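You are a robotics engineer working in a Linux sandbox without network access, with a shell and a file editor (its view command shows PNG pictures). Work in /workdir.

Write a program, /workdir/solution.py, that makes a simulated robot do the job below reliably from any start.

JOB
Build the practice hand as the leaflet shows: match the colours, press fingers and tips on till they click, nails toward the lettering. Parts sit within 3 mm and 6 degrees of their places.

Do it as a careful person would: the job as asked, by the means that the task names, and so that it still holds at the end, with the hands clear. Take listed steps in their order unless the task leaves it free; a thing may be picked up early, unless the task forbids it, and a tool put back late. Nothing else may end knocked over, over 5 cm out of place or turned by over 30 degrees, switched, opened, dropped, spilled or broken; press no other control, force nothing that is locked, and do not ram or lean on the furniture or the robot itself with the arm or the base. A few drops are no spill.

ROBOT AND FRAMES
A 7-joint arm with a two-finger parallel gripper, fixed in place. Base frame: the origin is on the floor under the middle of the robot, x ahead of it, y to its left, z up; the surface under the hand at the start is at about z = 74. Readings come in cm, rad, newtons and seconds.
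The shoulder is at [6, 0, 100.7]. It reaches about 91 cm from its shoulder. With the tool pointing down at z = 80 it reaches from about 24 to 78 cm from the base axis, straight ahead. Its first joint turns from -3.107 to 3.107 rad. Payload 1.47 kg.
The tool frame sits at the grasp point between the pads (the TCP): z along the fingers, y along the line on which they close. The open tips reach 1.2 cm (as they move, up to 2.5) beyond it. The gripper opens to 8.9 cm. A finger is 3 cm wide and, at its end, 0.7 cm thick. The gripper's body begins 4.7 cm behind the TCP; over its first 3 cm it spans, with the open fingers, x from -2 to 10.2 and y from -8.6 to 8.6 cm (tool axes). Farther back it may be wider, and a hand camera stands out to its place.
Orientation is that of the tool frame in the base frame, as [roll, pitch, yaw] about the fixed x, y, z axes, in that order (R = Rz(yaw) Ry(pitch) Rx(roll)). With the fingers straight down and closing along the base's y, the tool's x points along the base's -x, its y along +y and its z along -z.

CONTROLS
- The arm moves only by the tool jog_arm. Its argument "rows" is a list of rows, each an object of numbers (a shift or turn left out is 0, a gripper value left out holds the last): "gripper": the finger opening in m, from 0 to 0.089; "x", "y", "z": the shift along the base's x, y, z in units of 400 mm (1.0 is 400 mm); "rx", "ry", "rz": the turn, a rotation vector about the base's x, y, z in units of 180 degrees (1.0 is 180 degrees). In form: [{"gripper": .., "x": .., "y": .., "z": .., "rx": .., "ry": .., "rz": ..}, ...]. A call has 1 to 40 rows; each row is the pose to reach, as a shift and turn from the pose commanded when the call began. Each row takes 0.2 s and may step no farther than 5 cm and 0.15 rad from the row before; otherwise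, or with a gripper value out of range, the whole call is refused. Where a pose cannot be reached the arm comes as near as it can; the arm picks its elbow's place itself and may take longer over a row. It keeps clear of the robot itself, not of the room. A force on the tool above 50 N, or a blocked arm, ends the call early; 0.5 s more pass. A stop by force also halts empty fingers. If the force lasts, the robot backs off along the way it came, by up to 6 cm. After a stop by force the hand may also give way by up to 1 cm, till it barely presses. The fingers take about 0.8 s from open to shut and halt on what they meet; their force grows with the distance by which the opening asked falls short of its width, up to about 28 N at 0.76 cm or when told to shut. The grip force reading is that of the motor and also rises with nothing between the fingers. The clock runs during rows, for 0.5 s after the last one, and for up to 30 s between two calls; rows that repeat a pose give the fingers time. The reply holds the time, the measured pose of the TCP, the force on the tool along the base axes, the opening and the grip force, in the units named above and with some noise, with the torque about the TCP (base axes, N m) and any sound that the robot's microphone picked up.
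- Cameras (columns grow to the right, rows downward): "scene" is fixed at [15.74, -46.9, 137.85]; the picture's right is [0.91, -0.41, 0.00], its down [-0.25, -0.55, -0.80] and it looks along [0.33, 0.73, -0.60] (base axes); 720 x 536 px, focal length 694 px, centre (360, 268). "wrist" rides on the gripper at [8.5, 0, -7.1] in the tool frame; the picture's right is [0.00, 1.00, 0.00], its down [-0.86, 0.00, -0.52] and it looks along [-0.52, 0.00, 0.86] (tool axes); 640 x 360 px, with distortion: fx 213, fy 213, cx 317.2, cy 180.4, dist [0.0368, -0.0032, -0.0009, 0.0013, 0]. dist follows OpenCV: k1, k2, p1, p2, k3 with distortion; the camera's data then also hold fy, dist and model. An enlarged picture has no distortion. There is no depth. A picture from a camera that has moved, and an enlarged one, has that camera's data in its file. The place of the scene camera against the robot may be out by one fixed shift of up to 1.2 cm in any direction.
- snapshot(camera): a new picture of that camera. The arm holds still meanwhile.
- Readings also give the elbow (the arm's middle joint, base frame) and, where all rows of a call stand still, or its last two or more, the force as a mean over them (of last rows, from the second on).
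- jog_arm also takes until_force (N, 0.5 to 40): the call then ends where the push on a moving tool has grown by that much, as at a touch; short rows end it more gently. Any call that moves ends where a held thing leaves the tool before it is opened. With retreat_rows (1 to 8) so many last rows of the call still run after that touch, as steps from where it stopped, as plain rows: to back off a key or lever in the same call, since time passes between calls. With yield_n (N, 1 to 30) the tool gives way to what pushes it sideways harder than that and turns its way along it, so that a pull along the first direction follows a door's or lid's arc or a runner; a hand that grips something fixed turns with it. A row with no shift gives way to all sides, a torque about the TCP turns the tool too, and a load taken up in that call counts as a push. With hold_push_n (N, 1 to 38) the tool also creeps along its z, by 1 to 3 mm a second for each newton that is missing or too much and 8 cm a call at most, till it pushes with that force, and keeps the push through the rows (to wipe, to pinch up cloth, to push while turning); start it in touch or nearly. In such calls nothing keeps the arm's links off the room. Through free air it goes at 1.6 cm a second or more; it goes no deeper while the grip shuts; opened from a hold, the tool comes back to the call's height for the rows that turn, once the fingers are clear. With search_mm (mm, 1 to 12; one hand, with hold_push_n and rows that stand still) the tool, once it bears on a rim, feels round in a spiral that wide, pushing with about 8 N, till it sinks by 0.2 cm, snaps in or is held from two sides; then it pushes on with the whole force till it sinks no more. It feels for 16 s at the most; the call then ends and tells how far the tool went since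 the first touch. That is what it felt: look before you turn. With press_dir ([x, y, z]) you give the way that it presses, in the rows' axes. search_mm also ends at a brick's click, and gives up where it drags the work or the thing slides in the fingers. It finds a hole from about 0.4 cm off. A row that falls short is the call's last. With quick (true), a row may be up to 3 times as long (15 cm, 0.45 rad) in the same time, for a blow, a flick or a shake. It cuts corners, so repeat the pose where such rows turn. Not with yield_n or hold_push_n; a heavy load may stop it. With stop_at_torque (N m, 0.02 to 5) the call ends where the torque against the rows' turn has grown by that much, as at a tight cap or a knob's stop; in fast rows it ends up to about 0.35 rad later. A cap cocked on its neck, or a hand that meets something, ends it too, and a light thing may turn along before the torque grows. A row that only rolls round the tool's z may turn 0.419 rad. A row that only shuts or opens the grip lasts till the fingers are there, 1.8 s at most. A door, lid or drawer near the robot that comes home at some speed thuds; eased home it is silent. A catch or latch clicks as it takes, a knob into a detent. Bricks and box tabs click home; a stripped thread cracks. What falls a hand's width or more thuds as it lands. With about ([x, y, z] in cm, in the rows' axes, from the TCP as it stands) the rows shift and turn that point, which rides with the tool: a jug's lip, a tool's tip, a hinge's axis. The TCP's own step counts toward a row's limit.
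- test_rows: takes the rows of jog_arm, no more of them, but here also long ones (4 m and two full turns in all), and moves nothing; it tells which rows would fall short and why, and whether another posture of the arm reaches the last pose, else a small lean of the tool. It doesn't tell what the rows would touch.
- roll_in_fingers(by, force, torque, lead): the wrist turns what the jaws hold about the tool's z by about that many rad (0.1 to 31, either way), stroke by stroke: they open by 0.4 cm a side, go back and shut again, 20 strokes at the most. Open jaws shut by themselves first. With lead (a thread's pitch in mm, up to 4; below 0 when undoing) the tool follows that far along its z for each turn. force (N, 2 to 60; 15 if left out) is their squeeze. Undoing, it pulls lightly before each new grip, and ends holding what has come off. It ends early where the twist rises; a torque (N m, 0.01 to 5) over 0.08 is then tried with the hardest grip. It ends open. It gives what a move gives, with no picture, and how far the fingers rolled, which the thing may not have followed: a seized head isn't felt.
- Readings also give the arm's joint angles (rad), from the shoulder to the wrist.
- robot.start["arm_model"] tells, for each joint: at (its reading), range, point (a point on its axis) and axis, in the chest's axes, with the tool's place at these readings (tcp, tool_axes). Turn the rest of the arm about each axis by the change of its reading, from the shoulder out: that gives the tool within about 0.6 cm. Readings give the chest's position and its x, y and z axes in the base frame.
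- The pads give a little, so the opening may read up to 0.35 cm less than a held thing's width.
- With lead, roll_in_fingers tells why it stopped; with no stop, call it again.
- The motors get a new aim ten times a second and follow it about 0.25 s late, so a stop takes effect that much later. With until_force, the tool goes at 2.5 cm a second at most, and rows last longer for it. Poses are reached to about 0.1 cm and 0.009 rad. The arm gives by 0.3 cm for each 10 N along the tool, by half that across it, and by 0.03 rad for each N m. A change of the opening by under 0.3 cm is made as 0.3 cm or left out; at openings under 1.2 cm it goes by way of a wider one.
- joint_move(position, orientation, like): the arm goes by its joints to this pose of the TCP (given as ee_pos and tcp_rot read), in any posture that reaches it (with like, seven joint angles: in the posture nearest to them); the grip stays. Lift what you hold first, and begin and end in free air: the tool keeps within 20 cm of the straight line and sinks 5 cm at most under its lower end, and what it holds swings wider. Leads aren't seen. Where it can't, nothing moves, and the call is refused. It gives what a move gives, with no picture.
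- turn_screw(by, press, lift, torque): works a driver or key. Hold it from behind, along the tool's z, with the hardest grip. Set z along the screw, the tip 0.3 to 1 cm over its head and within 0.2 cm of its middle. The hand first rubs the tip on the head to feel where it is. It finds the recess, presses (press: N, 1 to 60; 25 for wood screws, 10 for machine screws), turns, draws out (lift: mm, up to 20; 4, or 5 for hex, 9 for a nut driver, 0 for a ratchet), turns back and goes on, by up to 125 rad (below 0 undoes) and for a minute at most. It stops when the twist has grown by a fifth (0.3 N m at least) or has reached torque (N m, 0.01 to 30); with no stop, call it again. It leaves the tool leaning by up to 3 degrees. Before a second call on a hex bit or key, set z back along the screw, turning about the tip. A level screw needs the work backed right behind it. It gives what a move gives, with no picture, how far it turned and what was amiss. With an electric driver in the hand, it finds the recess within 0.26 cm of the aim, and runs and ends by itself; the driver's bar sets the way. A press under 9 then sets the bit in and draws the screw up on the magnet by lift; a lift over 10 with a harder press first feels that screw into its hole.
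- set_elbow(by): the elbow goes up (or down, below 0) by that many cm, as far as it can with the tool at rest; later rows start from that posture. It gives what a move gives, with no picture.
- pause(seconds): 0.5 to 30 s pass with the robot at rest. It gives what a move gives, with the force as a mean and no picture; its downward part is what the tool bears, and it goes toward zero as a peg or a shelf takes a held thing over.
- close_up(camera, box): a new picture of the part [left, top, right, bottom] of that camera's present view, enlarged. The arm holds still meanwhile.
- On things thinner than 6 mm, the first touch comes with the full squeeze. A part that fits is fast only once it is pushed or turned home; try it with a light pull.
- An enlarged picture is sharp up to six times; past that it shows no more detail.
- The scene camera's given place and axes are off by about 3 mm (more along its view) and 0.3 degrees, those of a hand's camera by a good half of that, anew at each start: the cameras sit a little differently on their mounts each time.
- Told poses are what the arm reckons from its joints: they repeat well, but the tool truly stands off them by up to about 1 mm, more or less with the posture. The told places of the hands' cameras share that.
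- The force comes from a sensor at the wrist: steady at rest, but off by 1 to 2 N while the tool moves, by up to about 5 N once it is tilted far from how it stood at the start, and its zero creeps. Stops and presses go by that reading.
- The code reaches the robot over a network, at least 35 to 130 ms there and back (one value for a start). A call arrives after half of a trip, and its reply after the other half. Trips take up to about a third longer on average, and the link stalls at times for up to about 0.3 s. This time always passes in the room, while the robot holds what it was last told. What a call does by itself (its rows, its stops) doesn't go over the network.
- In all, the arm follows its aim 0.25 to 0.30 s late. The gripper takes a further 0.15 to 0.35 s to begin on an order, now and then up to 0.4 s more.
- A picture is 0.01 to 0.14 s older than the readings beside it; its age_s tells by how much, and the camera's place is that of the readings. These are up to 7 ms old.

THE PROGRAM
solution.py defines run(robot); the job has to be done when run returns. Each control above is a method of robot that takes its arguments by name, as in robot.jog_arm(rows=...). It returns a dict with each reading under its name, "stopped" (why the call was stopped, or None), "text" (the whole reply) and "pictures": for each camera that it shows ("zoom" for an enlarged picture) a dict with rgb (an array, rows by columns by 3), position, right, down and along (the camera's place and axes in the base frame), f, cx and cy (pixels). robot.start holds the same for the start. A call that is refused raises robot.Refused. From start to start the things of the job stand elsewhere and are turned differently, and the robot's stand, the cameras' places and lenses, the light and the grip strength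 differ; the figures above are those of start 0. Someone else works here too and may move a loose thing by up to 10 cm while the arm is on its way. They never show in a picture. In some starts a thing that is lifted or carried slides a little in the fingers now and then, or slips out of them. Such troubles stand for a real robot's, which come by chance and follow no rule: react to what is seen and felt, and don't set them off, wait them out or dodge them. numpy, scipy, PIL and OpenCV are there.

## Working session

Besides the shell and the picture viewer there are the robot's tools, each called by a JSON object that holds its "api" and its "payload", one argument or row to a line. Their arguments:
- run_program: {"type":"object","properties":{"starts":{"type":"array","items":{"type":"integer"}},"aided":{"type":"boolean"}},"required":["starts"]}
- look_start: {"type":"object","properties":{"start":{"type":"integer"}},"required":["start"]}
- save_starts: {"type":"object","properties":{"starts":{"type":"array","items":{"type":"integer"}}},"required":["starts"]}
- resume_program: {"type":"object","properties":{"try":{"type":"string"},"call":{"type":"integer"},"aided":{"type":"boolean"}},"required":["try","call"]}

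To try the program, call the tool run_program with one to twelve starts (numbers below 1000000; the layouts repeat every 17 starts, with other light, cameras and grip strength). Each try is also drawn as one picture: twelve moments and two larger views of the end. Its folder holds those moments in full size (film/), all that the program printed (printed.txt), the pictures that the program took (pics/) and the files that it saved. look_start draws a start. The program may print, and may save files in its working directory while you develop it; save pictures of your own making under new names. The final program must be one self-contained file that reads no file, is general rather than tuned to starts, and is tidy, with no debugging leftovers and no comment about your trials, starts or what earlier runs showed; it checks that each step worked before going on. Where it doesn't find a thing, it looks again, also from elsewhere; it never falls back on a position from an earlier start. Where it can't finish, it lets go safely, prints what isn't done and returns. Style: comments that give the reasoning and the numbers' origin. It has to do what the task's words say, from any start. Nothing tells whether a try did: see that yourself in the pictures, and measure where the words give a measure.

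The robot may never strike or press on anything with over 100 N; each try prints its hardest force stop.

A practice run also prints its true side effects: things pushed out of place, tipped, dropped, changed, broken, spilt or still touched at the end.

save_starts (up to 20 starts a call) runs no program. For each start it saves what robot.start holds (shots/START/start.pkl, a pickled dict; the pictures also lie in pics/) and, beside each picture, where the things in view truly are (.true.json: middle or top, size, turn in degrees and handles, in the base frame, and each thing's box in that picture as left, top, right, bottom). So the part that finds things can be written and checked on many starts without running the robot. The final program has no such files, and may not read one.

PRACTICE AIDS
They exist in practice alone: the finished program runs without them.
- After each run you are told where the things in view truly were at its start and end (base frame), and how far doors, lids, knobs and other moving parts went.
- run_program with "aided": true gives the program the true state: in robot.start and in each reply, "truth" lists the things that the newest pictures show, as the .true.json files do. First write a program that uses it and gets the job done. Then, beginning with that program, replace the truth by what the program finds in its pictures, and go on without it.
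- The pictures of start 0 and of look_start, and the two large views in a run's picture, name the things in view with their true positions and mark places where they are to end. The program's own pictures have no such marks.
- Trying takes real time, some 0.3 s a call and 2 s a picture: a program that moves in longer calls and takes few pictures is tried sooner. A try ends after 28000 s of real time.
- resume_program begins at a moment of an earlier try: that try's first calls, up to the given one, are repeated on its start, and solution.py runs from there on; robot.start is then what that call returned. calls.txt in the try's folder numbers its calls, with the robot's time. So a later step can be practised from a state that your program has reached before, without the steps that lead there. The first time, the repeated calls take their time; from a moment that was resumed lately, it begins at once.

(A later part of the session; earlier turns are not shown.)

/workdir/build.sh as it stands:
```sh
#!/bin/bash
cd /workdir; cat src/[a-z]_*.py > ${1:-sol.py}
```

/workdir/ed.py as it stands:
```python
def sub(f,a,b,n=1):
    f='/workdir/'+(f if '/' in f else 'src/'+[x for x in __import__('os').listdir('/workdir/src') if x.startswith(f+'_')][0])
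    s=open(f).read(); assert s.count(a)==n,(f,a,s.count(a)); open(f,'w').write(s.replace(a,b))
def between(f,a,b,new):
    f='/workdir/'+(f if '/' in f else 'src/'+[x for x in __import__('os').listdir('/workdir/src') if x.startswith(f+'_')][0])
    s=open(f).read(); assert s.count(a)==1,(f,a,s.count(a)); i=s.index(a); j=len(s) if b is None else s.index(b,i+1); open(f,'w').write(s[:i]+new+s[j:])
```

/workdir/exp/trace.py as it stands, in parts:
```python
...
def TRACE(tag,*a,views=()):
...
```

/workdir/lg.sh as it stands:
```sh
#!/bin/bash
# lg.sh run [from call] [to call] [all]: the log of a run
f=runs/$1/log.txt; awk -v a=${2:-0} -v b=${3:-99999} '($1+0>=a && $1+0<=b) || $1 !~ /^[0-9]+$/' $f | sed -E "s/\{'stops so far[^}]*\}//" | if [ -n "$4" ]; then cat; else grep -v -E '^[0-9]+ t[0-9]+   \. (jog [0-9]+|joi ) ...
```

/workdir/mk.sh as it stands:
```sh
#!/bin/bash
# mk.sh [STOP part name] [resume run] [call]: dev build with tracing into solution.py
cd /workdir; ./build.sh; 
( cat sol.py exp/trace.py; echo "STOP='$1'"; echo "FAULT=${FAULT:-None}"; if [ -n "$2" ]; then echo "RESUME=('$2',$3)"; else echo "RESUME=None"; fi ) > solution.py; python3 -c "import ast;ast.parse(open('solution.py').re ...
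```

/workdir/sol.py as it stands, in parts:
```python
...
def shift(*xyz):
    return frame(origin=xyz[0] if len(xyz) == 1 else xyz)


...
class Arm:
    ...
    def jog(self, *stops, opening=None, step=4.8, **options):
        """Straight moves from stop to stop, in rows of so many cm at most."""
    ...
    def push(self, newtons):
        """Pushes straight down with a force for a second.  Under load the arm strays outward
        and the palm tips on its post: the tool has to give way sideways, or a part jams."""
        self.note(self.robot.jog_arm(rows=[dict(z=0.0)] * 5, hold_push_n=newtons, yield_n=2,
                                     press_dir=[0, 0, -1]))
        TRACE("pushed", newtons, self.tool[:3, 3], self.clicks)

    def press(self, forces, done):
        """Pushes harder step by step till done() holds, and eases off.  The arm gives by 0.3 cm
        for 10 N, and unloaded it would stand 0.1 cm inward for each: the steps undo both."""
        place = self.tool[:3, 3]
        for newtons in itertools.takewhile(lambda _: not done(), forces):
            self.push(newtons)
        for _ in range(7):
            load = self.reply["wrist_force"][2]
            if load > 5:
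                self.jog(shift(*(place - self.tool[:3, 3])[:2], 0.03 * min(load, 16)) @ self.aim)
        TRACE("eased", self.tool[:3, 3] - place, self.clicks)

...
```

```bash
cd /workdir && cat src/e_arm.py && sed -n 1,150p src/i_scout.py
```

```text
# ---------------------------------------------------------------- the arm's kinematics

class Chain:
    """The arm's joints, from robot.start["arm_model"]."""
    MAST = 1.7        # rad of the first joint: beyond it the elbow meets the mast on the stand

    def __init__(self, start):
        model = start["arm_model"]
        chest = frame(np.array(start["chest axes"]).T, start["chest position"])
        self.zero = np.array(model["at"])
        self.low, self.high = np.array(model["range"]).T
        self.points = carry(chest, model["point"])
        self.axes = unit(np.array(model["axis"]) @ chest[:3, :3].T)
        self.tool = chest @ frame(Rotation.from_matrix(np.array(model["tool_axes"]).T).as_matrix(),
                                  model["tcp"])
        self.shoulder = self.points[0]

    def forward(self, joints):
        """The tool's pose, and a point on each joint's axis and that axis."""
        axes, origin = np.eye(3), np.zeros(3)
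        points, directions = np.empty((7, 3)), np.empty((7, 3))
        for i, change in enumerate(joints - self.zero):
            points[i], directions[i] = axes @ self.points[i] + origin, axes @ self.axes[i]
            axes = axes @ cv2.Rodrigues(change * self.axes[i])[0]
            origin = points[i] - axes @ self.points[i]
        return frame(axes, origin) @ self.tool, points, directions

    def easy(self, joints, slack=0.0):
        """Whether the elbow is up and bent, the wrist bent the usual way and all joints are off
        their stops.  Between such postures the arm moves without flips."""
        return (joints[0] < self.MAST + slack and abs(joints[2]) < 1.0 and joints[3] > 0.7 - slack
                and abs(joints[4]) < 2.6 and joints[5] > 0.25 - slack and abs(joints[6]) < 2.85 + slack)

    @staticmethod
    def strain(joints):
        """A cost for postures near the mast (with the elbow up, as the arm will have it), a
        stretched elbow, a straight wrist or the wrist's stops."""
        return (1.5 * max(0, joints[0] + 0.7 * joints[2] - 1.65) + 0.5 * max(0, 1.0 - joints[3])
                + 0.3 * max(0, abs(joints[4]) - 1.2) + 0.5 * max(0, 0.6 - joints[5])
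                + 0.02 * abs(joints[6]) + 0.4 * max(0, abs(joints[6]) - 2.2))

    def solve(self, pose, joints, margin=0.06):
        """Joint angles for a pose, from a first guess on, or None.  The spare freedom goes to
        keeping the elbow up (the third joint near zero) and off the mast."""
        joints = np.array(joints, float)
        for attempt in range(40):
            tool, points, axes = self.forward(joints)
            # 30 cm weigh as much as a radian.
            error = np.append((pose[:3, 3] - tool[:3, 3]) / 30,
                              cv2.Rodrigues(pose[:3, :3] @ tool[:3, :3].T)[0])
            if attempt > 3 + 6 * (joints[0] > self.MAST - 0.2) and np.abs(error).max() < 1e-3:
                return joints
            slope = np.hstack([np.cross(axes, tool[:3, 3] - points) / 30, axes]).T
            back = slope.T @ np.linalg.inv(slope @ slope.T + 1e-3 * np.eye(6))
            wish = np.zeros(7)
            if attempt < 12:
                wish[[0, 2]] = -3 * max(0, joints[0] - self.MAST + 0.2), -0.4 * joints[2]
            step = back @ (error - slope @ wish) + wish
            joints += step * min(1, 0.5 / (np.abs(step).max() + 1e-9))
            joints[[4, 6]] = np.radians(wrap(np.degrees(joints[[4, 6]])))
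            joints[:6] = np.clip(joints, self.low + margin, self.high - margin)[:6]
        return None


# ---------------------------------------------------------------- going about and looking

class Trouble(Exception):
    """A step did not go as planned."""
    retries = 10


class Knock(Trouble):
    """The hand has run into something on a way that was thought to be free."""
    retries = 2


class Stuck(Trouble):
    """A full search, for a thing or for a way to get at it, has found nothing."""
    retries = 2


class Scout:
    """Moves the hand about and keeps what is known of the world up to date."""
    TOUCH = 4.0       # newtons: twice the error of the force reading in motion
    # The share of its edges that a fit finds.  From near, a right one has 0.75 or more and a
    # wrong one under 0.6; from afar the two overlap; where a part is no more, there are few.
    CLEAR, SURE, GONE = 0.75, 0.62, 0.35

    def __init__(self, robot):
        self.arm, self.world = Arm(robot), World()
        self.plan = Planner(self.arm, self.world)
        self.holds = self.grasp = None          # the part in the jaws, and how it is held

    def cargo(self):
        return self.holds and (self.holds, self.grasp)

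    def grips(self):
        """Whether the opening fits the held part; the pads give by up to 0.35 cm."""
        return -0.6 < self.arm.opening - self.grasp.width < 0.35

    def check_hold(self):
        if self.holds and not self.grips():
            raise Trouble(f"the {self.holds.name} has slipped from the jaws")

    def move(self, *stops, **options):
        """Jogs, and makes sure of having arrived."""
        arm = self.arm
        arm.jog(*stops, **options)
        self.check_hold()
        stopped = arm.reply["stopped"]
        if stopped or apart(arm.tool, stops[-1]) > 0.5 or twist(arm.tool, stops[-1]) > 3:
            # A call also ends short of the robot's own body, and where a held part slides far.
            harmless = (not stopped or "until_force" in options
                        or "robot's body" in stopped or "left the tool" in stopped)
            raise (Trouble if harmless else Knock)(stopped or "the arm falls short")

    def approach(self, goal):
        """Goes straight to a pose near things; a touch is trouble."""
        self.move(goal, step=0.5, until_force=self.TOUCH + 1)

    def rise(self, clutter, least=0):
        """Goes straight up till the hand is free to travel."""
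        goal = self.plan.above(self.arm.aim, self.arm.opening, self.cargo(), clutter, least)
        if apart(goal, self.arm.aim) > 0.1:
            self.arm.jog(goal, step=2.0)
            self.check_hold()

    def unwind(self):
        """Brings a twisted arm back to an easy posture, high enough for the hand to swing."""
        arm, high = self.arm, self.world.level + 42
        arm.jog(shift((high - arm.tool[2, 3]) * Z) @ arm.aim)
        # A move by the joints is refused where the tool would stray far, as it does when the elbow
        # has to come round from below.  So that is lifted first, with the last joint off its stops.
        for _ in range(2):
            arm.jog(arm.chain.forward(np.append(arm.joints[:6], arm.joints[6] / 4))[0])
            arm.note(arm.robot.set_elbow(by=20))
            TRACE("unwound", arm.joints)
        bearing = self.plan.bearing(arm.tool[:3, 3])
        goal = tool_pose(carry(upright([*arm.chain.shoulder[:2], high], bearing), 42 * X), bearing + 180)
        arm.swing(goal, self.plan.posture(goal, Clutter([], [], self.world.level)))

    def travel(self, goal, joints, clutter):
        arm = self.arm
        self.rise(clutter)
        if not arm.chain.easy(self.plan.present(), 0.2):
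            self.unwind()
        way = goal, joints, clutter, self.cargo(), arm.opening
        poses = joints is not None and (self.holds and self.plan.skim(*way) or self.plan.route(*way))
        if not poses:
            raise Trouble("no clear way")
        for stretch in np.array_split(poses, len(poses) // 14 + 1):
            arm.lift_elbow()
            self.move(*stretch)
        TRACE("travelled", len(poses), joints, arm.joints - joints)

    def hover(self, tool, joints, least):
        """Travels to a place straight over a pose, higher by least or more."""
        clutter = self.world.clutter()
        goal = self.plan.above(tool, self.arm.opening, self.cargo(), clutter, least)
        self.travel(goal, self.plan.posture(goal, clutter, joints, 0.15), clutter)

    def face(self, target, yaw, slant, distance, off, screens=(), clutter=None):
        """Brings the camera to a viewpoint."""
        clutter = clutter or self.world.clutter()
        found = self.plan.viewpoint(target, yaw, slant, distance, off, clutter, self.cargo(), screens)
        if found is None:
            raise Trouble("no viewpoint")
        self.travel(*found, clutter)

    def overlook(self, point):
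        """Looks down on a point from over the height of the leaflet, whatever stands around."""
        point = np.append(point[:2], self.world.level)
        sky = Clutter([], [], self.world.level + 27)
        self.rise(self.world.clutter() if self.world.boards else sky)
        self.face(point, self.plan.bearing(point) + 180, 0, 42.5, 20, clutter=sky)
        return self.arm.view(point, 100)

    def overlooks(self, points):
        """Yields each of the points that the camera gets over, with the view from there."""
        for point in points:
            try:
                yield np.append(point[:2], self.world.level), self.overlook(point)
            except Knock:
                raise
            except Trouble as trouble:
                print(f"Looking from elsewhere: {trouble}")

    def tiles(self, point):
        """Views of 42 by 60 cm about a point, at 15 pixels to the cm."""
        yaw = heading(self.arm.tool[:3, 0])
        return [self.arm.view(carry(upright(point, yaw), place), 12)
                for place in block((-9, 9), (-9, 9), (0,))]

    def close_view(self, part, pose=None):
        return self.arm.view(part.centre(pose), 1.1 * part.solid.radius + 0.4)

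    def sweep(self, near):
        """Places to search from, on an arc about the robot, the nearest to a point first."""
        bearing = self.plan.bearing(near)
        return [carry(upright(self.plan.chain.shoulder, bearing + more), 55 * X)
                for more in (0, 35, -35, 70, -70)]

    def locate_boards(self):
        """Flies over the table till both boards show.  Returns their poses and the views."""
        arm, level = self.arm, self.world.level
        scene = arm.robot.start["pictures"]["scene"]
        views = [View(scene, camera_pose(scene)), arm.view(carry(arm.tool, 30 * Z), 100)]
        for view in views:
            view.balance()
        seen = [points.mean(0) for view in views
                for points in patches(view, "board", level + BOARD_THICK, 60, 600)]
        seen = [point for point in seen if 25 < self.plan.distance(point) < 95]
```

```bash
cd /workdir && cp -r src src_bak9 && cat > /tmp/e1.py <<'EOF'
from ed import *
sub('f', '''        for newtons in itertools.takewhile(lambda _: not done(), forces):
            self.push(newtons)
''', '''        for newtons in itertools.takewhile(lambda _: not done(), forces):
            self.push(newtons)
            if newtons > 25 and not done():         # a side load binds a joint: rocking frees it
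                middle = shift(*(place - self.tool[:3, 3])[:2], 0) @ self.aim
                self.jog(*[shift(0.15 * side) @ middle for side in (X, Y, -X, -Y, 0 * X)], step=0.1)
                TRACE("rocked", self.tool[:3, 3] - place, self.clicks)
''')
EOF
./x /tmp/e1.py && ls runs/053_start339/state | sort -n | tr '\n' ' ' | cut -c1-400; echo; ls runs/053_start344/state | sort -n | tr '\n' ' '| cut -c1-600; echo;  ls runs/053_start347/state | sort -n | tr '\n' ' '| cut -c1-600; sed -n 1,200p exp/trace.py | head -120
```

```text
0.pkl 123.pkl 142.pkl 151.pkl 154.pkl 169.pkl 176.pkl 196.pkl 206.pkl 209.pkl 231.pkl 239.pkl 259.pkl 274.pkl 277.pkl 298.pkl 313.pkl 316.pkl 338.pkl 346.pkl 366.pkl 381.pkl 402.pkl 423.pkl 426.pkl 447.pkl 456.pkl 477.pkl 495.pkl 511.pkl 514.pkl 535.pkl 543.pkl 563.pkl 579.pkl 595.pkl 598.pkl 619.pkl 627.pkl 648.pkl 664.pkl 680.pkl 683.pkl 704.pkl 712.pkl 734.pkl 751.pkl 754.pkl 774.pkl 790.pkl 79

0.pkl 51.pkl 72.pkl 101.pkl 112.pkl 115.pkl 135.pkl 144.pkl 147.pkl 168.pkl 177.pkl 197.pkl 214.pkl 231.pkl 234.pkl 266.pkl 273.pkl 294.pkl 301.pkl 321.pkl 329.pkl 351.pkl 367.pkl 370.pkl 391.pkl 398.pkl 419.pkl 428.pkl 448.pkl 464.pkl 480.pkl 483.pkl 505.pkl 514.pkl 534.pkl 548.pkl 551.pkl 573.pkl 581.pkl 601.pkl 617.pkl 631.pkl 634.pkl 655.pkl 663.pkl 683.pkl 699.pkl 720.pkl 741.pkl 744.pkl 767.pkl 776.pkl 795.pkl 815.pkl 818.pkl 840.pkl 849.pkl 868.pkl 876.pkl 898.pkl 915.pkl 918.pkl 939.pkl 948.pkl 969.pkl 982.pkl 985.pkl 1005.pkl 1013.pkl 1034.pkl 1052.pkl 1055.pkl 

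0.pkl 41.pkl 60.pkl 70.pkl 73.pkl 92.pkl 101.pkl 104.pkl 126.pkl 134.pkl 154.pkl 171.pkl 188.pkl 191.pkl 212.pkl 220.pkl 240.pkl 259.pkl 262.pkl 282.pkl 290.pkl 310.pkl 326.pkl 329.pkl 350.pkl 358.pkl 379.pkl 394.pkl 397.pkl 418.pkl 426.pkl 447.pkl 454.pkl 463.pkl 483.pkl 497.pkl 511.pkl 514.pkl 535.pkl 543.pkl 566.pkl 581.pkl 601.pkl 604.pkl 626.pkl 634.pkl 654.pkl 670.pkl 673.pkl 693.pkl 700.pkl 721.pkl 729.pkl 749.pkl 767.pkl 770.pkl 789.pkl 807.pkl 810.pkl 832.pkl 840.pkl 860.pkl 875.pkl 878.pkl 892.pkl 894.pkl 


# ======== development harness
import pickle, os, time, traceback, glob
NAMES=lambda p:{'base':'hand base','ring':'wrist ring','palm':'plastic palm'}.get(p.kind) or ('plastic thumb' if p.name=='red finger' else p.colour+(' pegged finger' if p.kind=='finger' else ' nailed fingertip'))
KNOWN=('stopped','time_s','ee_pos','tcp_rot','wrist_force','ft_torque','opening','grip_force','joint angles','elbow','chest position','chest axes','text','truth','pictures',"joints allow a turn about the tool's z of")
class G: faults=0; per=Counter(); rng=None; n=0; truth={}; b=None; log=None; t=0; k=0
def R(x,d=2): return '['+' '.join(('%.'+str(d)+'f')%v for v in np.ravel(x))+']'
def LOG(*a):
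    G.log.write('%d t%.0f '%(G.n,G.t)+' '.join(R(x) if isinstance(x,np.ndarray) else '%.2f'%x if isinstance(x,float) else str(x) for x in a)+'\n'); G.log.flush()
class Spy:
    def __init__(s,robot): s.robot,s.start,s.Refused=robot,robot.start,robot.Refused
    def __getattr__(s,name):
        def call(**kw):
            b=G.b
            if FAULT and b and b.holds and b.holds.pose is None and name=='jog_arm' and 'hold_push_n' not in kw and 'gripper' not in kw['rows'][0] and G.faults<FAULT[1] and (kw.get('until_force') is None or b.grasp.use=='fit' and len(kw['rows'])<6):
                k=int(G.rng.geometric(FAULT[0]*(2.5 if b.grasp.use=='fit' else 1)))-1
                if len(FAULT)>2:
                    c=[b.holds.centre(b.arm.aim@b.grasp.held)+40*np.array([r.get(a,0) for a in 'xyz']) for r in kw['rows']]
                    ok=[i for i,x in enumerate(c) if FAULT[2](b.holds,b.grasp.use,np.linalg.norm((x-b.world.base.centre())[:2]),G.per[b.holds.name]) and G.rng.random()<FAULT[0]]
                    k=ok[0] if ok else 999
                if k<len(kw['rows']):
                    G.faults+=1; G.per[b.holds.name]+=1; rows=[dict(r) for r in kw['rows'][:k+3]]
                    for r in rows[k:]: r['gripper']=min(0.089,(b.arm.opening+0.8)/100)
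                    r=call(**dict(kw,rows=rows+rows[-1:])) if k else call(rows=[dict(z=0.0,gripper=rows[0]['gripper'])]*2)
                    LOG('FAULT',b.holds.name,b.grasp.use,'row',k,'of',len(kw['rows']),'thud' in str(r.get('heard')),R(carry(inverse(b.world.base.pose),b.holds.centre(shift(np.array(r['ee_pos'])-b.arm.tool[:3,3])@b.arm.tool@b.grasp.held)),1))
                    r=dict(call(rows=[dict(z=0.0,gripper=0.0)])); r['stopped']='the held thing left the tool'; return r
            try: r=getattr(s.robot,name)(**kw)
            except s.Refused as e: G.n+=1; LOG('  REFUSED',name,e,{k:R(v) for k,v in kw.items() if k!='rows'},R(G.b.arm.joints)); raise
            G.n+=1; G.t=r.get('time_s',G.t)
            for t in r.get('truth') or []: G.truth[t['name']]=dict(t,n=G.n)
            if 'ee_pos' in r:
                o={k:v for k,v in kw.items() if k not in('rows','position','orientation','like','press_dir')}
                LOG('  .',name[:3],len(kw.get('rows',[])) or '',o or '',R(r['ee_pos']),'F',R(r['wrist_force'],1),'o',r['opening'],r['grip_force'],R(r['ft_torque']) if 'hold_push_n' in kw else '',(r['stopped'] or '').replace('the force on the tool changed by as much as was asked','FORCE').split(';')[0][:80],{k:v for k,v in r.items() if k not in KNOWN and not k.startswith('stop') and k!='mean force'} or '')
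                if 'search_mm' in kw: LOG('   text',r['text'][:400].replace('\n',' | '))
            return r
        return call
def vs_truth(part,pose):
    t=G.truth.get(NAMES(part))
    if not t: return ''
    return 'T(%d) d%s tilt %.0f/%d yaw %.0f/%d'%(G.n-t['n'],R(part.centre(pose)-t['centre']),angle(pose[:3,2],Z),t['tilt'],heading(pose[:3,0]),t['yaw'])
def overlay(views,things,tag):
    os.makedirs('ov',exist_ok=True)
    for j,v in enumerate(views):
        im=np.clip(v.rgb[:,:,::-1],0,255).astype(np.uint8).copy()
        for i,(so,T) in enumerate(things):
            try: P,n,c=outline(so,T,v,[t for k,t in enumerate(things) if k!=i])
            except Exception: continue
            for p in v.project(carry(T,P)): im[int(p[1]),int(p[0]):int(p[0])+2]=(255,255,0)
        cv2.imwrite('ov/%04d_%s_%d.jpg'%(G.n,tag.replace(' ','-'),j),im)
def keep(tag,**kw):
    os.makedirs('fits',exist_ok=True); G.k+=1
    kw['views']=[dict(jpg=cv2.imencode('.jpg',np.clip(v.raw[:,:,::-1],0,255).astype(np.uint8),[1,97,cv2.IMWRITE_JPEG_SAMPLING_FACTOR,cv2.IMWRITE_JPEG_SAMPLING_FACTOR_444])[1],f=v.f,c=v.centre,pose=v.pose,hand=getattr(v,'hand_at',None)) for v in kw['views']]
    pickle.dump(dict(kw,state=state(),truth=G.truth),open('fits/%04d_%d_%s.pkl'%(G.n,G.k,tag.replace(' ','-')),'wb'))
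_vi=View.__init__
def _init(s,picture,pose,gains=(1,1,1),hand=()):
    _vi(s,picture,pose,gains,hand); s.raw=picture['rgb']
    if hand and G.b: s.hand_at=(G.b.arm.opening,G.b.arm.tool)
View.__init__=_init
def state():
    b=G.b; w=b.world
    return dict(parts=[{k:v for k,v in vars(p).items() if k not in('solid','probes')} for p in w.parts],boards=[p for _,p in w.boards],fixtures=[p for _,p in w.fixtures],
        mount=b.arm.mount,gains=b.arm.gains,holds=b.holds and b.holds.name,grasp=b.grasp and tuple(b.grasp),tool=b.arm.tool,joints=b.arm.joints,opening=b.arm.opening,n=G.n)
def restore(b,st):
    w=b.world
    for p,d in zip(w.parts,st['parts']): p.right=d['built']; vars(p).update(d)
    w.base.home=w.base.right=True
    w.boards=[(board_solid(B[0]),P) for B,P in zip(BOARDS,st['boards'])]
    w.fixtures=list(zip([pins_solid(*B[1:]) for B in BOARDS]+[leaflet_solid()],st['fixtures']))
    b.arm.mount,b.arm.gains=st['mount'],st['gains']
    b.holds=next((p for p in w.parts if p.name==st['holds']),None); b.grasp=st['grasp'] and Grasp(*st['grasp'])
def TRACE(tag,*a,views=()):
    b=G.b; w=b.world
    if tag=='recognise':
        p,f=a; LOG(tag,p.name,[round(q,2) for q,P in f],vs_truth(p,f[0][1]) if f else '','at',R(carry(inverse(w.base.pose),p.centre(f[0][1])),1) if f and w.base.pose is not None else '')
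    elif tag=='confirm':
        p,P,q=a; LOG(tag if views[0].scale(p.centre())>35 or q<0.7 else 'cfm',p.name,'q',q,'v%d'%len(views),'moved',p.centre(P)-p.centre(),'%.1f'%twist(P,p.pose),vs_truth(p,P))
        if views[0].scale(p.centre())>25 or q<0.7:
            overlay(views[-1:],[(p.solid,P)]+w.things(p)+b.carried(),'c_'+p.name); keep('c_'+p.name,name=p.name,pose=P,views=views)
    elif tag=='held':
        p,P,q,g=a; T=b.arm.tool; LOG(tag,p.name,'q',q,'slid',T[:3,:3].T@(p.centre(P)-p.centre(g)),'turned',R(np.degrees(T[:3,:3].T@rotvec(P@inverse(g))),1),vs_truth(p,P))
        overlay(views,[(p.solid,P)],'h_'+p.name); keep('h_'+p.name,name=p.name,pose=P,views=views)
    elif tag=='grasp':
        p,g=a; LOG(tag,p.name,g.use,'merit',float(g.merit),'lean %.0f'%angle(g.tool[:3,2],-Z),'camz %.2f'%g.tool[2,0],'w',float(g.width),'open',float(g.opening),'q',R(g.joints,1))
    elif tag=='seated':
        p=a[0]; d=inverse(w.seat(p))@p.pose; LOG(tag,p.name,d[:3,3],R(np.degrees(rotvec(d)),1),vs_truth(p,p.pose))
    elif tag=='build':
        LOG('==== build' if a[1]==1 else '  == step',a[0] and a[0].name,a[1],'cpu %.0f'%time.process_time()); os.makedirs('state',exist_ok=True); pickle.dump(state(),open('state/%d.pkl'%G.n,'wb'))
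        if STOP and a[0] and a[0].name==STOP and w.boards: raise SystemExit
    elif tag=='travelled':
        LOG('cfm' if abs(a[2]).max()<0.3 else '',tag,a[0],R(a[1],1),R(a[2],1))
    else:
        LOG(tag,*[x.name if isinstance(x,Part) else x for x in a])
        if views:
            overlay(views,w.things()+w.boards*(tag=='survey')+b.carried(),tag)
            if tag=='survey': keep(tag,views=views)
_print=print
def print(*a):
    if G.log is not __import__('sys').stdout and G.log: LOG('PRINT',*a)
    _print(*a)
_bi=Builder.__init__
def _binit(s,robot):
    _bi(s,robot); G.b=s
    if RESUME:
        restore(s,pickle.load(open('/workdir/runs/%s/state/%d.pkl'%RESUME,'rb'))); s.survey=lambda:delattr(s,'survey'); G.n=RESUME[1]; s.arm.calibrated=True
Builder.__init__=_binit
_run=run
def run(robot):
    G.log=open('log.txt','w'); G.per=Counter(); G.faults=0
    if RESUME:
        st=pickle.load(open('/workdir/runs/%s/start.pkl'%RESUME[0],'rb')); robot.start['arm_model']=st['arm_model']; now=dict(robot.start); robot.start.update(st)
    pickle.dump(dict(robot.start),open('start.pkl','wb'))
    spy=Spy(robot); G.rng=np.random.default_rng(int(robot.start['pictures']['wrist']['rgb'].sum())%100000)
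    if RESUME:
        _an=Arm.__init__
        def _ainit(s,r): _an(s,r); s.note(robot.jog_arm(rows=[dict(z=0.0)]))
        Arm.__init__=_ainit
    try: _run(spy)
    except SystemExit: pass
    except Exception: LOG(traceback.format_exc()); _print(traceback.format_exc()[-600:])
```

```bash
cd /workdir && ./mk.sh "green finger" 053_start339 366
```

```text
(no output)
```

{"api": "resume_program", "payload": {
  "try": "053_start339",
  "call": 366,
  "aided": true
}}

```text
start 339: the program ran to its end; ended at 441 s after 43 calls; force stops 0; side effects: none; picture: runs/054_start339/film.png
truly, at the start (base frame, cm): hand base middle [18.1, 61.5, 76.7], turned 89.0 degrees; wrist ring middle [1.2, 70.1, 75.5], turned 160.0 degrees; plastic palm middle [-3.7, 78.1, 79.8], turned 66.0 degrees; plastic thumb middle [32.1, 40.1, 75.8], turned -136.0 degrees; red nailed fingertip middle [24.6, 40.1, 76.6], turned -45.0 degrees; orange pegged finger middle [39.3, 39.4, 75.7], turned -140.0 degrees; orange nailed fingertip middle [45.3, 38.7, 74.8], turned 139.0 degrees; green pegged finger middle [22.7, 28.6, 74.9], turned 29.0 degrees; green nailed fingertip middle [28.8, 35.9, 76.6], turned -45.0 degrees; blue pegged finger middle [40.0, 30.4, 74.9], turned -9.0 degrees; blue nailed fingertip middle [30.2, 53.8, 75.6], turned -57.0 degrees; purple pegged finger middle [35.5, 50.4, 75.6], turned 53.0 degrees; purple nailed fingertip middle [28.5, 45.1, 75.5], turned -89.0 degrees; parts board middle [31.8, 43.1, 74.8], turned -45.0 degrees; practice hand leaflet middle [33.7, 80.7, 87.3], turned -45.0 degrees
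truly, at the end (base frame, cm): hand base middle [18.1, 61.5, 76.7], turned 89.0 degrees; wrist ring middle [18.1, 61.5, 76.5], turned 89.0 degrees; plastic palm middle [18.1, 60.2, 82.2], turned 89.0 degrees; plastic thumb middle [18.0, 55.4, 84.5], turned -34.0 degrees; red nailed fingertip middle [18.0, 55.4, 86.8], turned 87.0 degrees; orange pegged finger middle [18.1, 58.3, 88.9], turned 114.0 degrees; orange nailed fingertip middle [45.3, 38.7, 74.8], turned 139.0 degrees; green pegged finger middle [22.7, 28.6, 74.9], turned 29.0 degrees; green nailed fingertip middle [28.8, 35.9, 76.6], turned -45.0 degrees; blue pegged finger middle [40.0, 30.4, 74.9], turned -9.0 degrees; blue nailed fingertip middle [30.2, 53.7, 75.7], turned -55.0 degrees; purple pegged finger middle [35.5, 50.4, 75.7], turned 53.0 degrees; purple nailed fingertip middle [28.5, 45.1, 75.6], turned -88.0 degrees; parts board middle [31.8, 43.1, 74.8], turned -45.0 degrees; practice hand leaflet middle [33.7, 80.7, 87.3], turned -45.0 degrees; parts board middle [0.4, 74.6, 75.2], turned -45.0 degrees
```

```bash
cd /workdir && r=$(ls -t runs | head -1); ./lg.sh $r 0 9999 all | grep -E "hold_push|until_force|snap|pop|eased|rocked|====|seated|jog [0-9]+  .* F .* [0-9]{2}\.[0-9]\] " | cut -c1-160; ./mk.sh "orange tip" 053_start344 683
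```

```text
366 t0 ==== build orange finger 1 cpu 1
372 t396   . jog 5 {'until_force': 5.0} [18.10 58.36 90.80] F [0.4 0.4 -0.3] o 1.91 27.10   
374 t399   . jog 7 {'until_force': 5.0} [18.14 58.35 89.46] F [0.3 0.7 0.6] o 1.91 27.60  stopped in row 7: FORCE 
375 t401   . jog 5 {'hold_push_n': 14, 'yield_n': 2} [18.15 58.33 89.43] F [-0.5 -1.9 12.0] o 1.91 27.50 [-0.18 -0.03 -0.01]  
376 t402   . jog 5 {'hold_push_n': 20, 'yield_n': 2} [18.16 58.28 89.41] F [-0.6 -2.8 18.9] o 1.91 27.60 [-0.18 0.00 -0.01]  
377 t403   . jog 1  [18.12 58.24 89.41] F [0.7 -1.7 12.7] o 1.91 27.70   
380 t405 eased [-0.02 -0.05 -0.04] 0
385 t409 seated orange finger [-0.10 0.06 0.01] [-0.3 -0.4 0.0] T(0) d[0.06 -0.10 -0.16] tilt 0/0 yaw 90/115
389 t415   . jog 9 {'until_force': 4.0} [18.10 58.17 94.00] F [0.5 0.5 0.4] o 0.00 22.40  stopped in row 9: FORCE 
390 t417   . jog 5 {'hold_push_n': 14, 'yield_n': 2} [18.08 58.34 93.87] F [-0.4 -0.7 13.6] o 0.00 21.90 [-0.09 0.06 -0.02]  
391 t418   . jog 5 {'hold_push_n': 20, 'yield_n': 2} [18.11 58.44 93.88] F [-0.8 -1.6 19.9] o 0.00 22.20 [-0.07 0.00 0.00]  
392 t420   . jog 5 {'hold_push_n': 26, 'yield_n': 2} [18.13 58.44 93.88] F [-0.9 -2.5 26.0] o 0.00 21.90 [-0.09 0.03 0.01]  
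393 t423   . jog 14  [18.11 58.18 93.86] F [-0.4 -2.1 25.0] o 0.00 22.20   
393 t423 rocked [0.01 0.01 -0.14] 0
394 t425   . jog 5 {'hold_push_n': 32, 'yield_n': 2} [18.13 58.17 93.85] F [-0.7 -2.7 32.1] o 0.00 22.30 [-0.12 0.07 -0.01]  
395 t428   . jog 13  [18.09 58.14 93.85] F [-0.6 -2.8 31.8] o 0.00 22.30   
395 t428 rocked [-0.01 -0.03 -0.15] 0
396 t430   . jog 5 {'hold_push_n': 38, 'yield_n': 2} [18.05 58.02 93.81] F [-0.5 -3.7 37.5] o 0.00 21.80 [-0.13 0.03 0.00]  
397 t433   . jog 14  [18.15 58.10 93.78] F [-0.3 -3.8 36.7] o 0.00 22.00   {'heard': 'snap'}
397 t433 rocked [0.05 -0.07 -0.22] 1
398 t434   . jog 1  [18.11 58.08 93.78] F [0.4 -3.1 31.7] o 0.00 21.90   
399 t435   . jog 1  [18.09 58.03 93.79] F [0.6 -2.1 25.7] o 0.00 22.00   
400 t435   . jog 1  [18.07 58.11 93.82] F [1.0 -1.7 20.2] o 0.00 22.60   
401 t436   . jog 1  [18.08 58.06 93.83] F [0.6 -1.1 15.1] o 0.00 21.70   
404 t438 eased [0.00 -0.05 -0.15] 1
408 t440 seated orange finger [-0.01 0.05 0.00] [-0.1 -0.0 -0.0] T(0) d[-0.01 0.01 -0.07] tilt 0/0 yaw 89/114
408 t440 ==== build green finger 1 cpu 2
```

{"api": "resume_program", "payload": {
  "try": "053_start344",
  "call": 683,
  "aided": true
}}

```text
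start 344: the program ran to its end; ended at 936 s after 95 calls; force stops 0; side effects: none; picture: runs/055_start344/film.png
truly, at the start (base frame, cm): hand base middle [19.5, 57.7, 76.7], turned -62.0 degrees; wrist ring middle [-0.1, 59.4, 75.3], turned 166.0 degrees; plastic palm middle [4.8, 81.5, 79.8], turned -68.0 degrees; plastic thumb middle [46.1, 28.4, 75.0], turned 59.0 degrees; red nailed fingertip middle [47.1, 34.6, 75.0], turned 109.0 degrees; orange pegged finger middle [42.7, 33.9, 75.7], turned 139.0 degrees; orange nailed fingertip middle [41.8, 25.6, 74.8], turned -42.0 degrees; green pegged finger middle [15.6, 30.6, 74.9], turned -158.0 degrees; green nailed fingertip middle [31.2, 32.1, 75.6], turned 75.0 degrees; blue pegged finger middle [35.9, 38.1, 75.7], turned 59.0 degrees; blue nailed fingertip middle [20.4, 31.7, 74.9], turned 160.0 degrees; purple pegged finger middle [40.7, 36.0, 75.6], turned 57.0 degrees; purple nailed fingertip middle [47.2, 32.5, 74.8], turned 158.0 degrees; parts board middle [35.7, 39.1, 74.8], turned -42.0 degrees; practice hand leaflet middle [41.0, 72.3, 87.3], turned -53.0 degrees
truly, at the end (base frame, cm): hand base middle [19.5, 57.7, 76.7], turned -62.0 degrees; wrist ring middle [19.5, 57.8, 76.5], turned -62.0 degrees; plastic palm middle [18.8, 59.0, 82.2], turned -61.0 degrees; plastic thumb middle [16.5, 63.2, 84.5], turned 31.0 degrees; red nailed fingertip middle [16.5, 63.2, 86.8], turned -60.0 degrees; orange pegged finger middle [17.9, 60.7, 88.9], turned 68.0 degrees; orange nailed fingertip middle [41.8, 25.6, 74.8], turned -42.0 degrees; green pegged finger middle [19.0, 58.7, 89.5], turned 177.0 degrees; green nailed fingertip middle [31.2, 32.1, 75.7], turned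 77.0 degrees; blue pegged finger middle [20.0, 56.8, 89.1], turned 70.0 degrees; blue nailed fingertip middle [20.4, 31.7, 74.9], turned 160.0 degrees; purple pegged finger middle [21.0, 54.9, 88.3], turned -58.0 degrees; purple nailed fingertip middle [52.7, 25.8, 74.8], turned 143.0 degrees; practice hand leaflet middle [41.0, 72.3, 87.3], turned -53.0 degrees; parts board middle [35.7, 39.1, 74.8], turned -42.0 degrees; parts board middle [4.2, 70.5, 75.2], turned -45.0 degrees
```

```bash
cd /workdir && r=$(ls -t runs | head -1); ./lg.sh $r 0 9999 all | grep -E "hold_push|until_force|snap|pop|eased|rocked|====|seated|jog [0-9]+  .* F .* [0-9]{2}\.[0-9]\] " | cut -c1-160; ./mk.sh "orange tip" 053_start347 566
```

```text
683 t0 ==== build purple finger 1 cpu 1
689 t812   . jog 13 {'until_force': 5.0} [21.16 54.56 90.36] F [0.3 0.1 -0.4] o 1.77 28.40   
691 t815   . jog 7 {'until_force': 5.0} [21.18 54.61 89.07] F [0.2 -0.2 0.2] o 1.77 28.20  stopped in row 7: FORCE 
692 t817   . jog 5 {'hold_push_n': 14, 'yield_n': 2} [21.31 54.58 89.03] F [-0.1 -2.9 13.6] o 1.77 27.50 [-0.08 0.10 0.01]  
693 t818   . jog 5 {'hold_push_n': 20, 'yield_n': 2} [21.32 54.49 88.98] F [0.0 -3.8 20.6] o 1.77 28.10 [-0.09 0.12 0.01]  
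694 t819   . jog 1  [21.26 54.50 89.00] F [1.9 -1.3 13.5] o 1.77 27.80   
697 t822 eased [-0.07 -0.06 -0.02] 0
702 t825 seated purple finger [0.01 -0.05 -0.01] [0.1 0.2 0.0] T(0) d[0.04 -0.09 -0.16] tilt 0/0 yaw -62/-60
706 t832   . jog 12 {'until_force': 4.0} [21.28 54.18 92.62] F [0.3 0.1 0.8] o 0.00 21.90  stopped in row 12: FORCE 
707 t834   . jog 5 {'hold_push_n': 14, 'yield_n': 2} [21.41 54.38 92.52] F [-0.1 -1.6 13.7] o 0.00 22.40 [-0.02 0.09 0.00]  
708 t835   . jog 5 {'hold_push_n': 20, 'yield_n': 2} [21.45 54.43 92.50] F [-0.3 -2.7 20.5] o 0.00 22.20 [0.04 0.10 -0.01]  
709 t837   . jog 5 {'hold_push_n': 26, 'yield_n': 2} [21.46 54.42 92.48] F [0.2 -3.2 25.4] o 0.00 21.50 [0.05 0.07 0.02]  
710 t840   . jog 14  [21.43 54.20 92.45] F [1.1 -2.9 25.5] o 0.00 22.10   
710 t840 rocked [0.15 0.02 -0.17] 0
711 t842   . jog 5 {'hold_push_n': 32, 'yield_n': 2} [21.52 54.15 92.45] F [1.0 -4.2 32.3] o 0.00 21.40 [0.14 0.11 0.00]  
712 t845   . jog 12  [21.36 54.14 92.45] F [2.1 -3.4 31.4] o 0.00 22.10   
712 t845 rocked [0.08 -0.04 -0.17] 0
713 t847   . jog 5 {'hold_push_n': 38, 'yield_n': 2} [21.48 53.99 92.39] F [2.1 -4.2 37.8] o 0.00 21.70 [0.16 0.08 0.01]  
714 t850   . jog 13  [21.34 54.13 92.43] F [2.6 -4.2 38.0] o 0.00 22.10   
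714 t850 rocked [0.06 -0.05 -0.19] 0
715 t851   . jog 5 {'hold_push_n': 38, 'yield_n': 2} [21.49 53.93 92.40] F [2.2 -3.8 37.9] o 0.00 22.30 [0.11 0.05 0.01]  
716 t855   . jog 14  [21.29 54.05 92.41] F [2.3 -4.1 38.1] o 0.00 21.90   
716 t855 rocked [0.01 -0.13 -0.21] 0
717 t856   . jog 1  [21.23 54.09 92.45] F [2.7 -2.9 31.4] o 0.00 22.30   
718 t856   . jog 1  [21.22 54.11 92.46] F [2.5 -2.3 26.0] o 0.00 22.10   
719 t857   . jog 1  [21.24 54.05 92.47] F [2.2 -1.3 19.6] o 0.00 21.50   
720 t858   . jog 1  [21.18 54.09 92.49] F [1.7 -0.6 13.9] o 0.00 22.00   
721 t859   . jog 1  [21.20 54.11 92.55] F [1.3 -0.5 10.3] o 0.00 22.00   
723 t860 eased [0.01 -0.08 -0.01] 0
727 t862 seated purple finger [-0.03 0.02 -0.01] [0.1 0.0 0.0] T(0) d[0.08 -0.02 -0.15] tilt 0/0 yaw -62/-58
731 t869   . jog 12 {'until_force': 4.0} [21.36 54.28 92.63] F [0.1 0.2 0.7] o 0.00 22.10  stopped in row 12: FORCE 
732 t870   . jog 5 {'hold_push_n': 14, 'yield_n': 2} [21.36 54.51 92.55] F [-0.3 -1.9 14.0] o 0.00 21.90 [-0.01 0.07 0.01]  
733 t872   . jog 5 {'hold_push_n': 20, 'yield_n': 2} [21.40 54.52 92.53] F [0.0 -2.6 19.5] o 0.00 22.60 [0.01 0.08 0.00]  
734 t874   . jog 5 {'hold_push_n': 26, 'yield_n': 2} [21.44 54.46 92.53] F [0.6 -2.9 25.6] o 0.00 22.30 [0.03 0.09 0.00]  
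735 t877   . jog 13  [21.43 54.24 92.45] F [1.0 -2.7 24.5] o 0.00 22.40   
735 t877 rocked [0.07 -0.04 -0.18] 0
736 t878   . jog 5 {'hold_push_n': 32, 'yield_n': 2} [21.48 54.26 92.44] F [0.9 -4.1 32.4] o 0.00 22.30 [0.07 0.11 0.02]  
737 t881   . jog 12  [21.43 54.19 92.44] F [1.7 -3.6 32.0] o 0.00 22.20   
737 t881 rocked [0.07 -0.09 -0.19] 0
738 t883   . jog 5 {'hold_push_n': 38, 'yield_n': 2} [21.59 54.03 92.41] F [1.5 -4.6 38.3] o 0.00 22.00 [0.08 0.13 0.03]  
739 t886   . jog 14  [21.40 54.29 92.43] F [1.8 -4.4 38.2] o 0.00 21.80   
739 t886 rocked [0.04 0.01 -0.20] 0
740 t888   . jog 5 {'hold_push_n': 38, 'yield_n': 2} [21.59 54.00 92.42] F [2.0 -4.1 38.0] o 0.00 22.20 [0.10 0.06 0.00]  
741 t891   . jog 14  [21.38 54.26 92.43] F [2.7 -4.4 38.3] o 0.00 21.60   
741 t891 rocked [0.02 -0.02 -0.20] 0
742 t892   . jog 1  [21.32 54.20 92.45] F [2.9 -2.7 31.3] o 0.00 21.90   
743 t893   . jog 1  [21.25 54.16 92.47] F [2.8 -2.2 26.5] o 0.00 21.80   
744 t894   . jog 1  [21.23 54.14 92.49] F [2.0 -1.5 20.5] o 0.00 22.50   
745 t894   . jog 1  [21.34 54.20 92.49] F [1.1 -1.0 14.4] o 0.00 21.90   
746 t895   . jog 1  [21.29 54.21 92.54] F [1.1 -0.3 11.0] o 0.00 22.00   
748 t897 eased [-0.05 -0.05 -0.02] 0
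752 t899 seated purple finger [-0.03 0.03 -0.01] [0.0 0.0 -0.0] T(0) d[0.10 -0.12 -0.16] tilt 0/0 yaw -62/-59
756 t905   . jog 12 {'until_force': 4.0} [21.38 54.32 92.60] F [0.2 0.1 0.5] o 0.00 21.80  stopped in row 12: FORCE 
757 t907   . jog 5 {'hold_push_n': 14, 'yield_n': 2} [21.39 54.48 92.57] F [-0.2 -1.7 13.2] o 0.00 21.40 [0.01 0.07 0.01]  
758 t908   . jog 5 {'hold_push_n': 20, 'yield_n': 2} [21.46 54.54 92.51] F [-0.3 -2.4 19.7] o 0.00 21.90 [0.00 0.11 0.00]  
759 t910   . jog 5 {'hold_push_n': 26, 'yield_n': 2} [21.49 54.50 92.48] F [0.5 -3.0 25.9] o 0.00 21.90 [0.00 0.09 0.00]  
760 t913   . jog 13  [21.46 54.34 92.47] F [0.9 -2.9 25.3] o 0.00 21.70   
760 t913 rocked [0.08 0.02 -0.13] 0
761 t915   . jog 5 {'hold_push_n': 32, 'yield_n': 2} [21.51 54.30 92.45] F [1.0 -3.7 31.5] o 0.00 21.90 [0.03 0.13 0.02]  
762 t918   . jog 12  [21.44 54.27 92.46] F [1.3 -3.6 31.4] o 0.00 22.00   
762 t918 rocked [0.06 -0.05 -0.14] 0
763 t919   . jog 5 {'hold_push_n': 38, 'yield_n': 2} [21.55 54.10 92.43] F [1.5 -3.8 36.8] o 0.00 21.50 [0.03 0.11 0.00]  
764 t923   . jog 14  [21.43 54.29 92.45] F [1.6 -4.5 37.5] o 0.00 22.50   
764 t923 rocked [0.05 -0.03 -0.15] 0
765 t924   . jog 5 {'hold_push_n': 38, 'yield_n': 2} [21.49 54.03 92.39] F [1.7 -4.4 38.7] o 0.00 22.30 [0.03 0.11 0.01]  
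766 t928   . jog 14  [21.44 54.27 92.44] F [1.6 -4.7 38.8] o 0.00 22.10   
766 t928 rocked [0.06 -0.05 -0.16] 0
767 t929   . jog 1  [21.35 54.27 92.45] F [2.0 -3.2 32.4] o 0.00 22.10   
768 t930   . jog 1  [21.30 54.19 92.44] F [1.6 -2.5 27.1] o 0.00 21.80   
769 t930   . jog 1  [21.31 54.19 92.46] F [1.6 -1.8 21.1] o 0.00 22.00   
770 t931   . jog 1  [21.29 54.24 92.48] F [1.4 -0.9 14.4] o 0.00 21.50   
771 t932   . jog 1  [21.33 54.24 92.57] F [0.9 -0.7 10.2] o 0.00 21.90   
773 t934 eased [-0.02 0.02 0.00] 0
777 t936 seated purple finger [-0.05 0.07 -0.01] [0.0 0.0 -0.0] T(0) d[0.12 -0.09 -0.16] tilt 0/0 yaw -62/-58
777 t936 ==== build orange tip 1 cpu 3
```

{"api": "resume_program", "payload": {
  "try": "053_start347",
  "call": 566,
  "aided": true
}}

```text
start 347: the program ran to its end; ended at 705 s after 39 calls; force stops 0; side effects: none; picture: runs/056_start347/film.png
truly, at the start (base frame, cm): hand base middle [18.9, 54.6, 76.7], turned -130.0 degrees; wrist ring middle [2.0, 65.0, 75.5], turned 128.0 degrees; plastic palm middle [13.2, 70.3, 79.8], turned -67.0 degrees; plastic thumb middle [52.1, 33.7, 75.0], turned 59.0 degrees; red nailed fingertip middle [47.5, 30.2, 74.9], turned 93.0 degrees; orange pegged finger middle [29.8, 36.2, 75.7], turned -39.0 degrees; orange nailed fingertip middle [31.3, 28.7, 75.6], turned 80.0 degrees; green pegged finger middle [21.7, 42.7, 75.3], turned -105.0 degrees; green nailed fingertip middle [36.2, 22.4, 74.8], turned -48.0 degrees; blue pegged finger middle [40.9, 35.2, 75.7], turned -62.0 degrees; blue nailed fingertip middle [29.2, 41.9, 76.6], turned -45.0 degrees; purple pegged finger middle [36.1, 45.7, 75.6], turned 142.0 degrees; purple nailed fingertip middle [25.0, 35.5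, 75.5], turned -134.0 degrees; parts board middle [5.4, 70.8, 75.2], turned -52.0 degrees; parts board middle [35.4, 39.6, 74.8], turned -45.0 degrees
truly, at the end (base frame, cm): hand base middle [18.9, 54.6, 76.7], turned -130.0 degrees; wrist ring middle [18.9, 54.7, 76.5], turned 51.0 degrees; plastic palm middle [19.8, 55.8, 82.2], turned -128.0 degrees; plastic thumb middle [22.7, 59.6, 84.5], turned -6.0 degrees; red nailed fingertip middle [22.7, 59.6, 86.9], turned -127.0 degrees; orange pegged finger middle [20.9, 57.3, 88.9], turned 94.0 degrees; orange nailed fingertip middle [31.3, 28.7, 75.7], turned 82.0 degrees; green pegged finger middle [19.6, 55.5, 89.5], turned -133.0 degrees; green nailed fingertip middle [36.2, 22.4, 74.8], turned -48.0 degrees; blue pegged finger middle [18.3, 53.8, 89.1], turned -99.0 degrees; blue nailed fingertip middle [29.2, 41.9, 76.6], turned -45.0 degrees; purple pegged finger middle [16.9, 52.1, 88.2], turned 175.0 degrees; purple nailed fingertip middle [24.9, 35.4, 75.6], turned -133.0 degrees; parts board middle [35.4, 39.6, 74.8], turned -45.0 degrees; parts board middle [5.4, 70.8, 75.2], turned -52.0 degrees; practice hand leaflet middle [38.9, 75.4, 87.3], turned -44.0 degrees
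```

```bash
cd /workdir && r=$(ls -t runs | head -1); ./lg.sh $r 0 9999 all | grep -E "hold_push|until_force|snap|pop|eased|rocked|====|seated|jog [0-9]+  .* F .* [0-9]{2}\.[0-9]\] " | cut -c1-160
```

```text
566 t0 ==== build purple finger 1 cpu 1
572 t665   . jog 13 {'until_force': 5.0} [16.60 51.87 90.47] F [0.1 -0.5 0.2] o 1.76 28.30   
574 t668   . jog 7 {'until_force': 5.0} [16.71 51.82 89.13] F [-0.1 -0.6 1.0] o 1.76 28.10  stopped in row 7: FORCE 
575 t670   . jog 5 {'hold_push_n': 14, 'yield_n': 2} [16.70 51.92 89.08] F [-1.3 -3.5 14.2] o 1.76 28.40 [0.02 -0.04 0.00]  
576 t672   . jog 5 {'hold_push_n': 20, 'yield_n': 2} [16.62 51.84 89.06] F [-1.9 -3.2 18.7] o 1.76 27.50 [0.02 -0.02 0.00]  
577 t672   . jog 1  [16.62 51.73 89.07] F [-1.6 -0.8 10.6] o 1.76 28.30   
580 t675 eased [0.02 -0.02 -0.04] 0
585 t679 seated purple finger [-0.00 0.12 -0.00] [-0.0 0.2 -0.0] T(0) d[-0.05 -0.05 -0.15] tilt 0/0 yaw -130/174
589 t685   . jog 12 {'until_force': 4.0} [16.49 51.51 92.64] F [0.2 -0.6 0.5] o 0.00 22.30  stopped in row 12: FORCE 
590 t687   . jog 5 {'hold_push_n': 14, 'yield_n': 2} [16.51 51.81 92.55] F [-0.9 -1.6 14.0] o 0.00 21.70 [0.10 -0.04 0.00]  
591 t688   . jog 5 {'hold_push_n': 20, 'yield_n': 2} [16.48 51.87 92.55] F [-1.1 -2.7 19.6] o 0.00 21.60 [0.05 -0.11 -0.01]  
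592 t690   . jog 5 {'hold_push_n': 26, 'yield_n': 2} [16.45 51.84 92.53] F [-1.6 -3.9 26.4] o 0.00 22.00 [0.13 -0.13 -0.02]  
593 t694   . jog 15  [16.41 51.56 92.48] F [-1.9 -3.2 25.5] o 0.00 22.00   
593 t694 rocked [-0.08 0.05 -0.16] 0
594 t695   . jog 5 {'hold_push_n': 32, 'yield_n': 2} [16.34 51.52 92.46] F [-2.2 -3.3 31.9] o 0.00 21.80 [0.15 -0.08 0.00]  
595 t699   . jog 15  [16.41 51.42 92.40] F [-2.5 -3.4 30.7] o 0.00 22.40   {'heard': 'snap'}
595 t699 rocked [-0.08 -0.09 -0.24] 1
596 t700   . jog 1  [16.49 51.47 92.43] F [-3.0 -2.7 25.3] o 0.00 22.10   
597 t701   . jog 1  [16.40 51.39 92.45] F [-2.6 -1.1 18.2] o 0.00 22.30   
598 t701   . jog 1  [16.46 51.31 92.46] F [-2.8 0.0 11.2] o 0.00 22.00   
600 t703 eased [0.09 -0.07 -0.14] 1
604 t705 seated purple finger [-0.08 0.07 -0.01] [-0.2 -0.2 -0.0] T(0) d[-0.03 -0.04 -0.06] tilt 1/0 yaw -130/175
604 t705 ==== build orange tip 1 cpu 2
```

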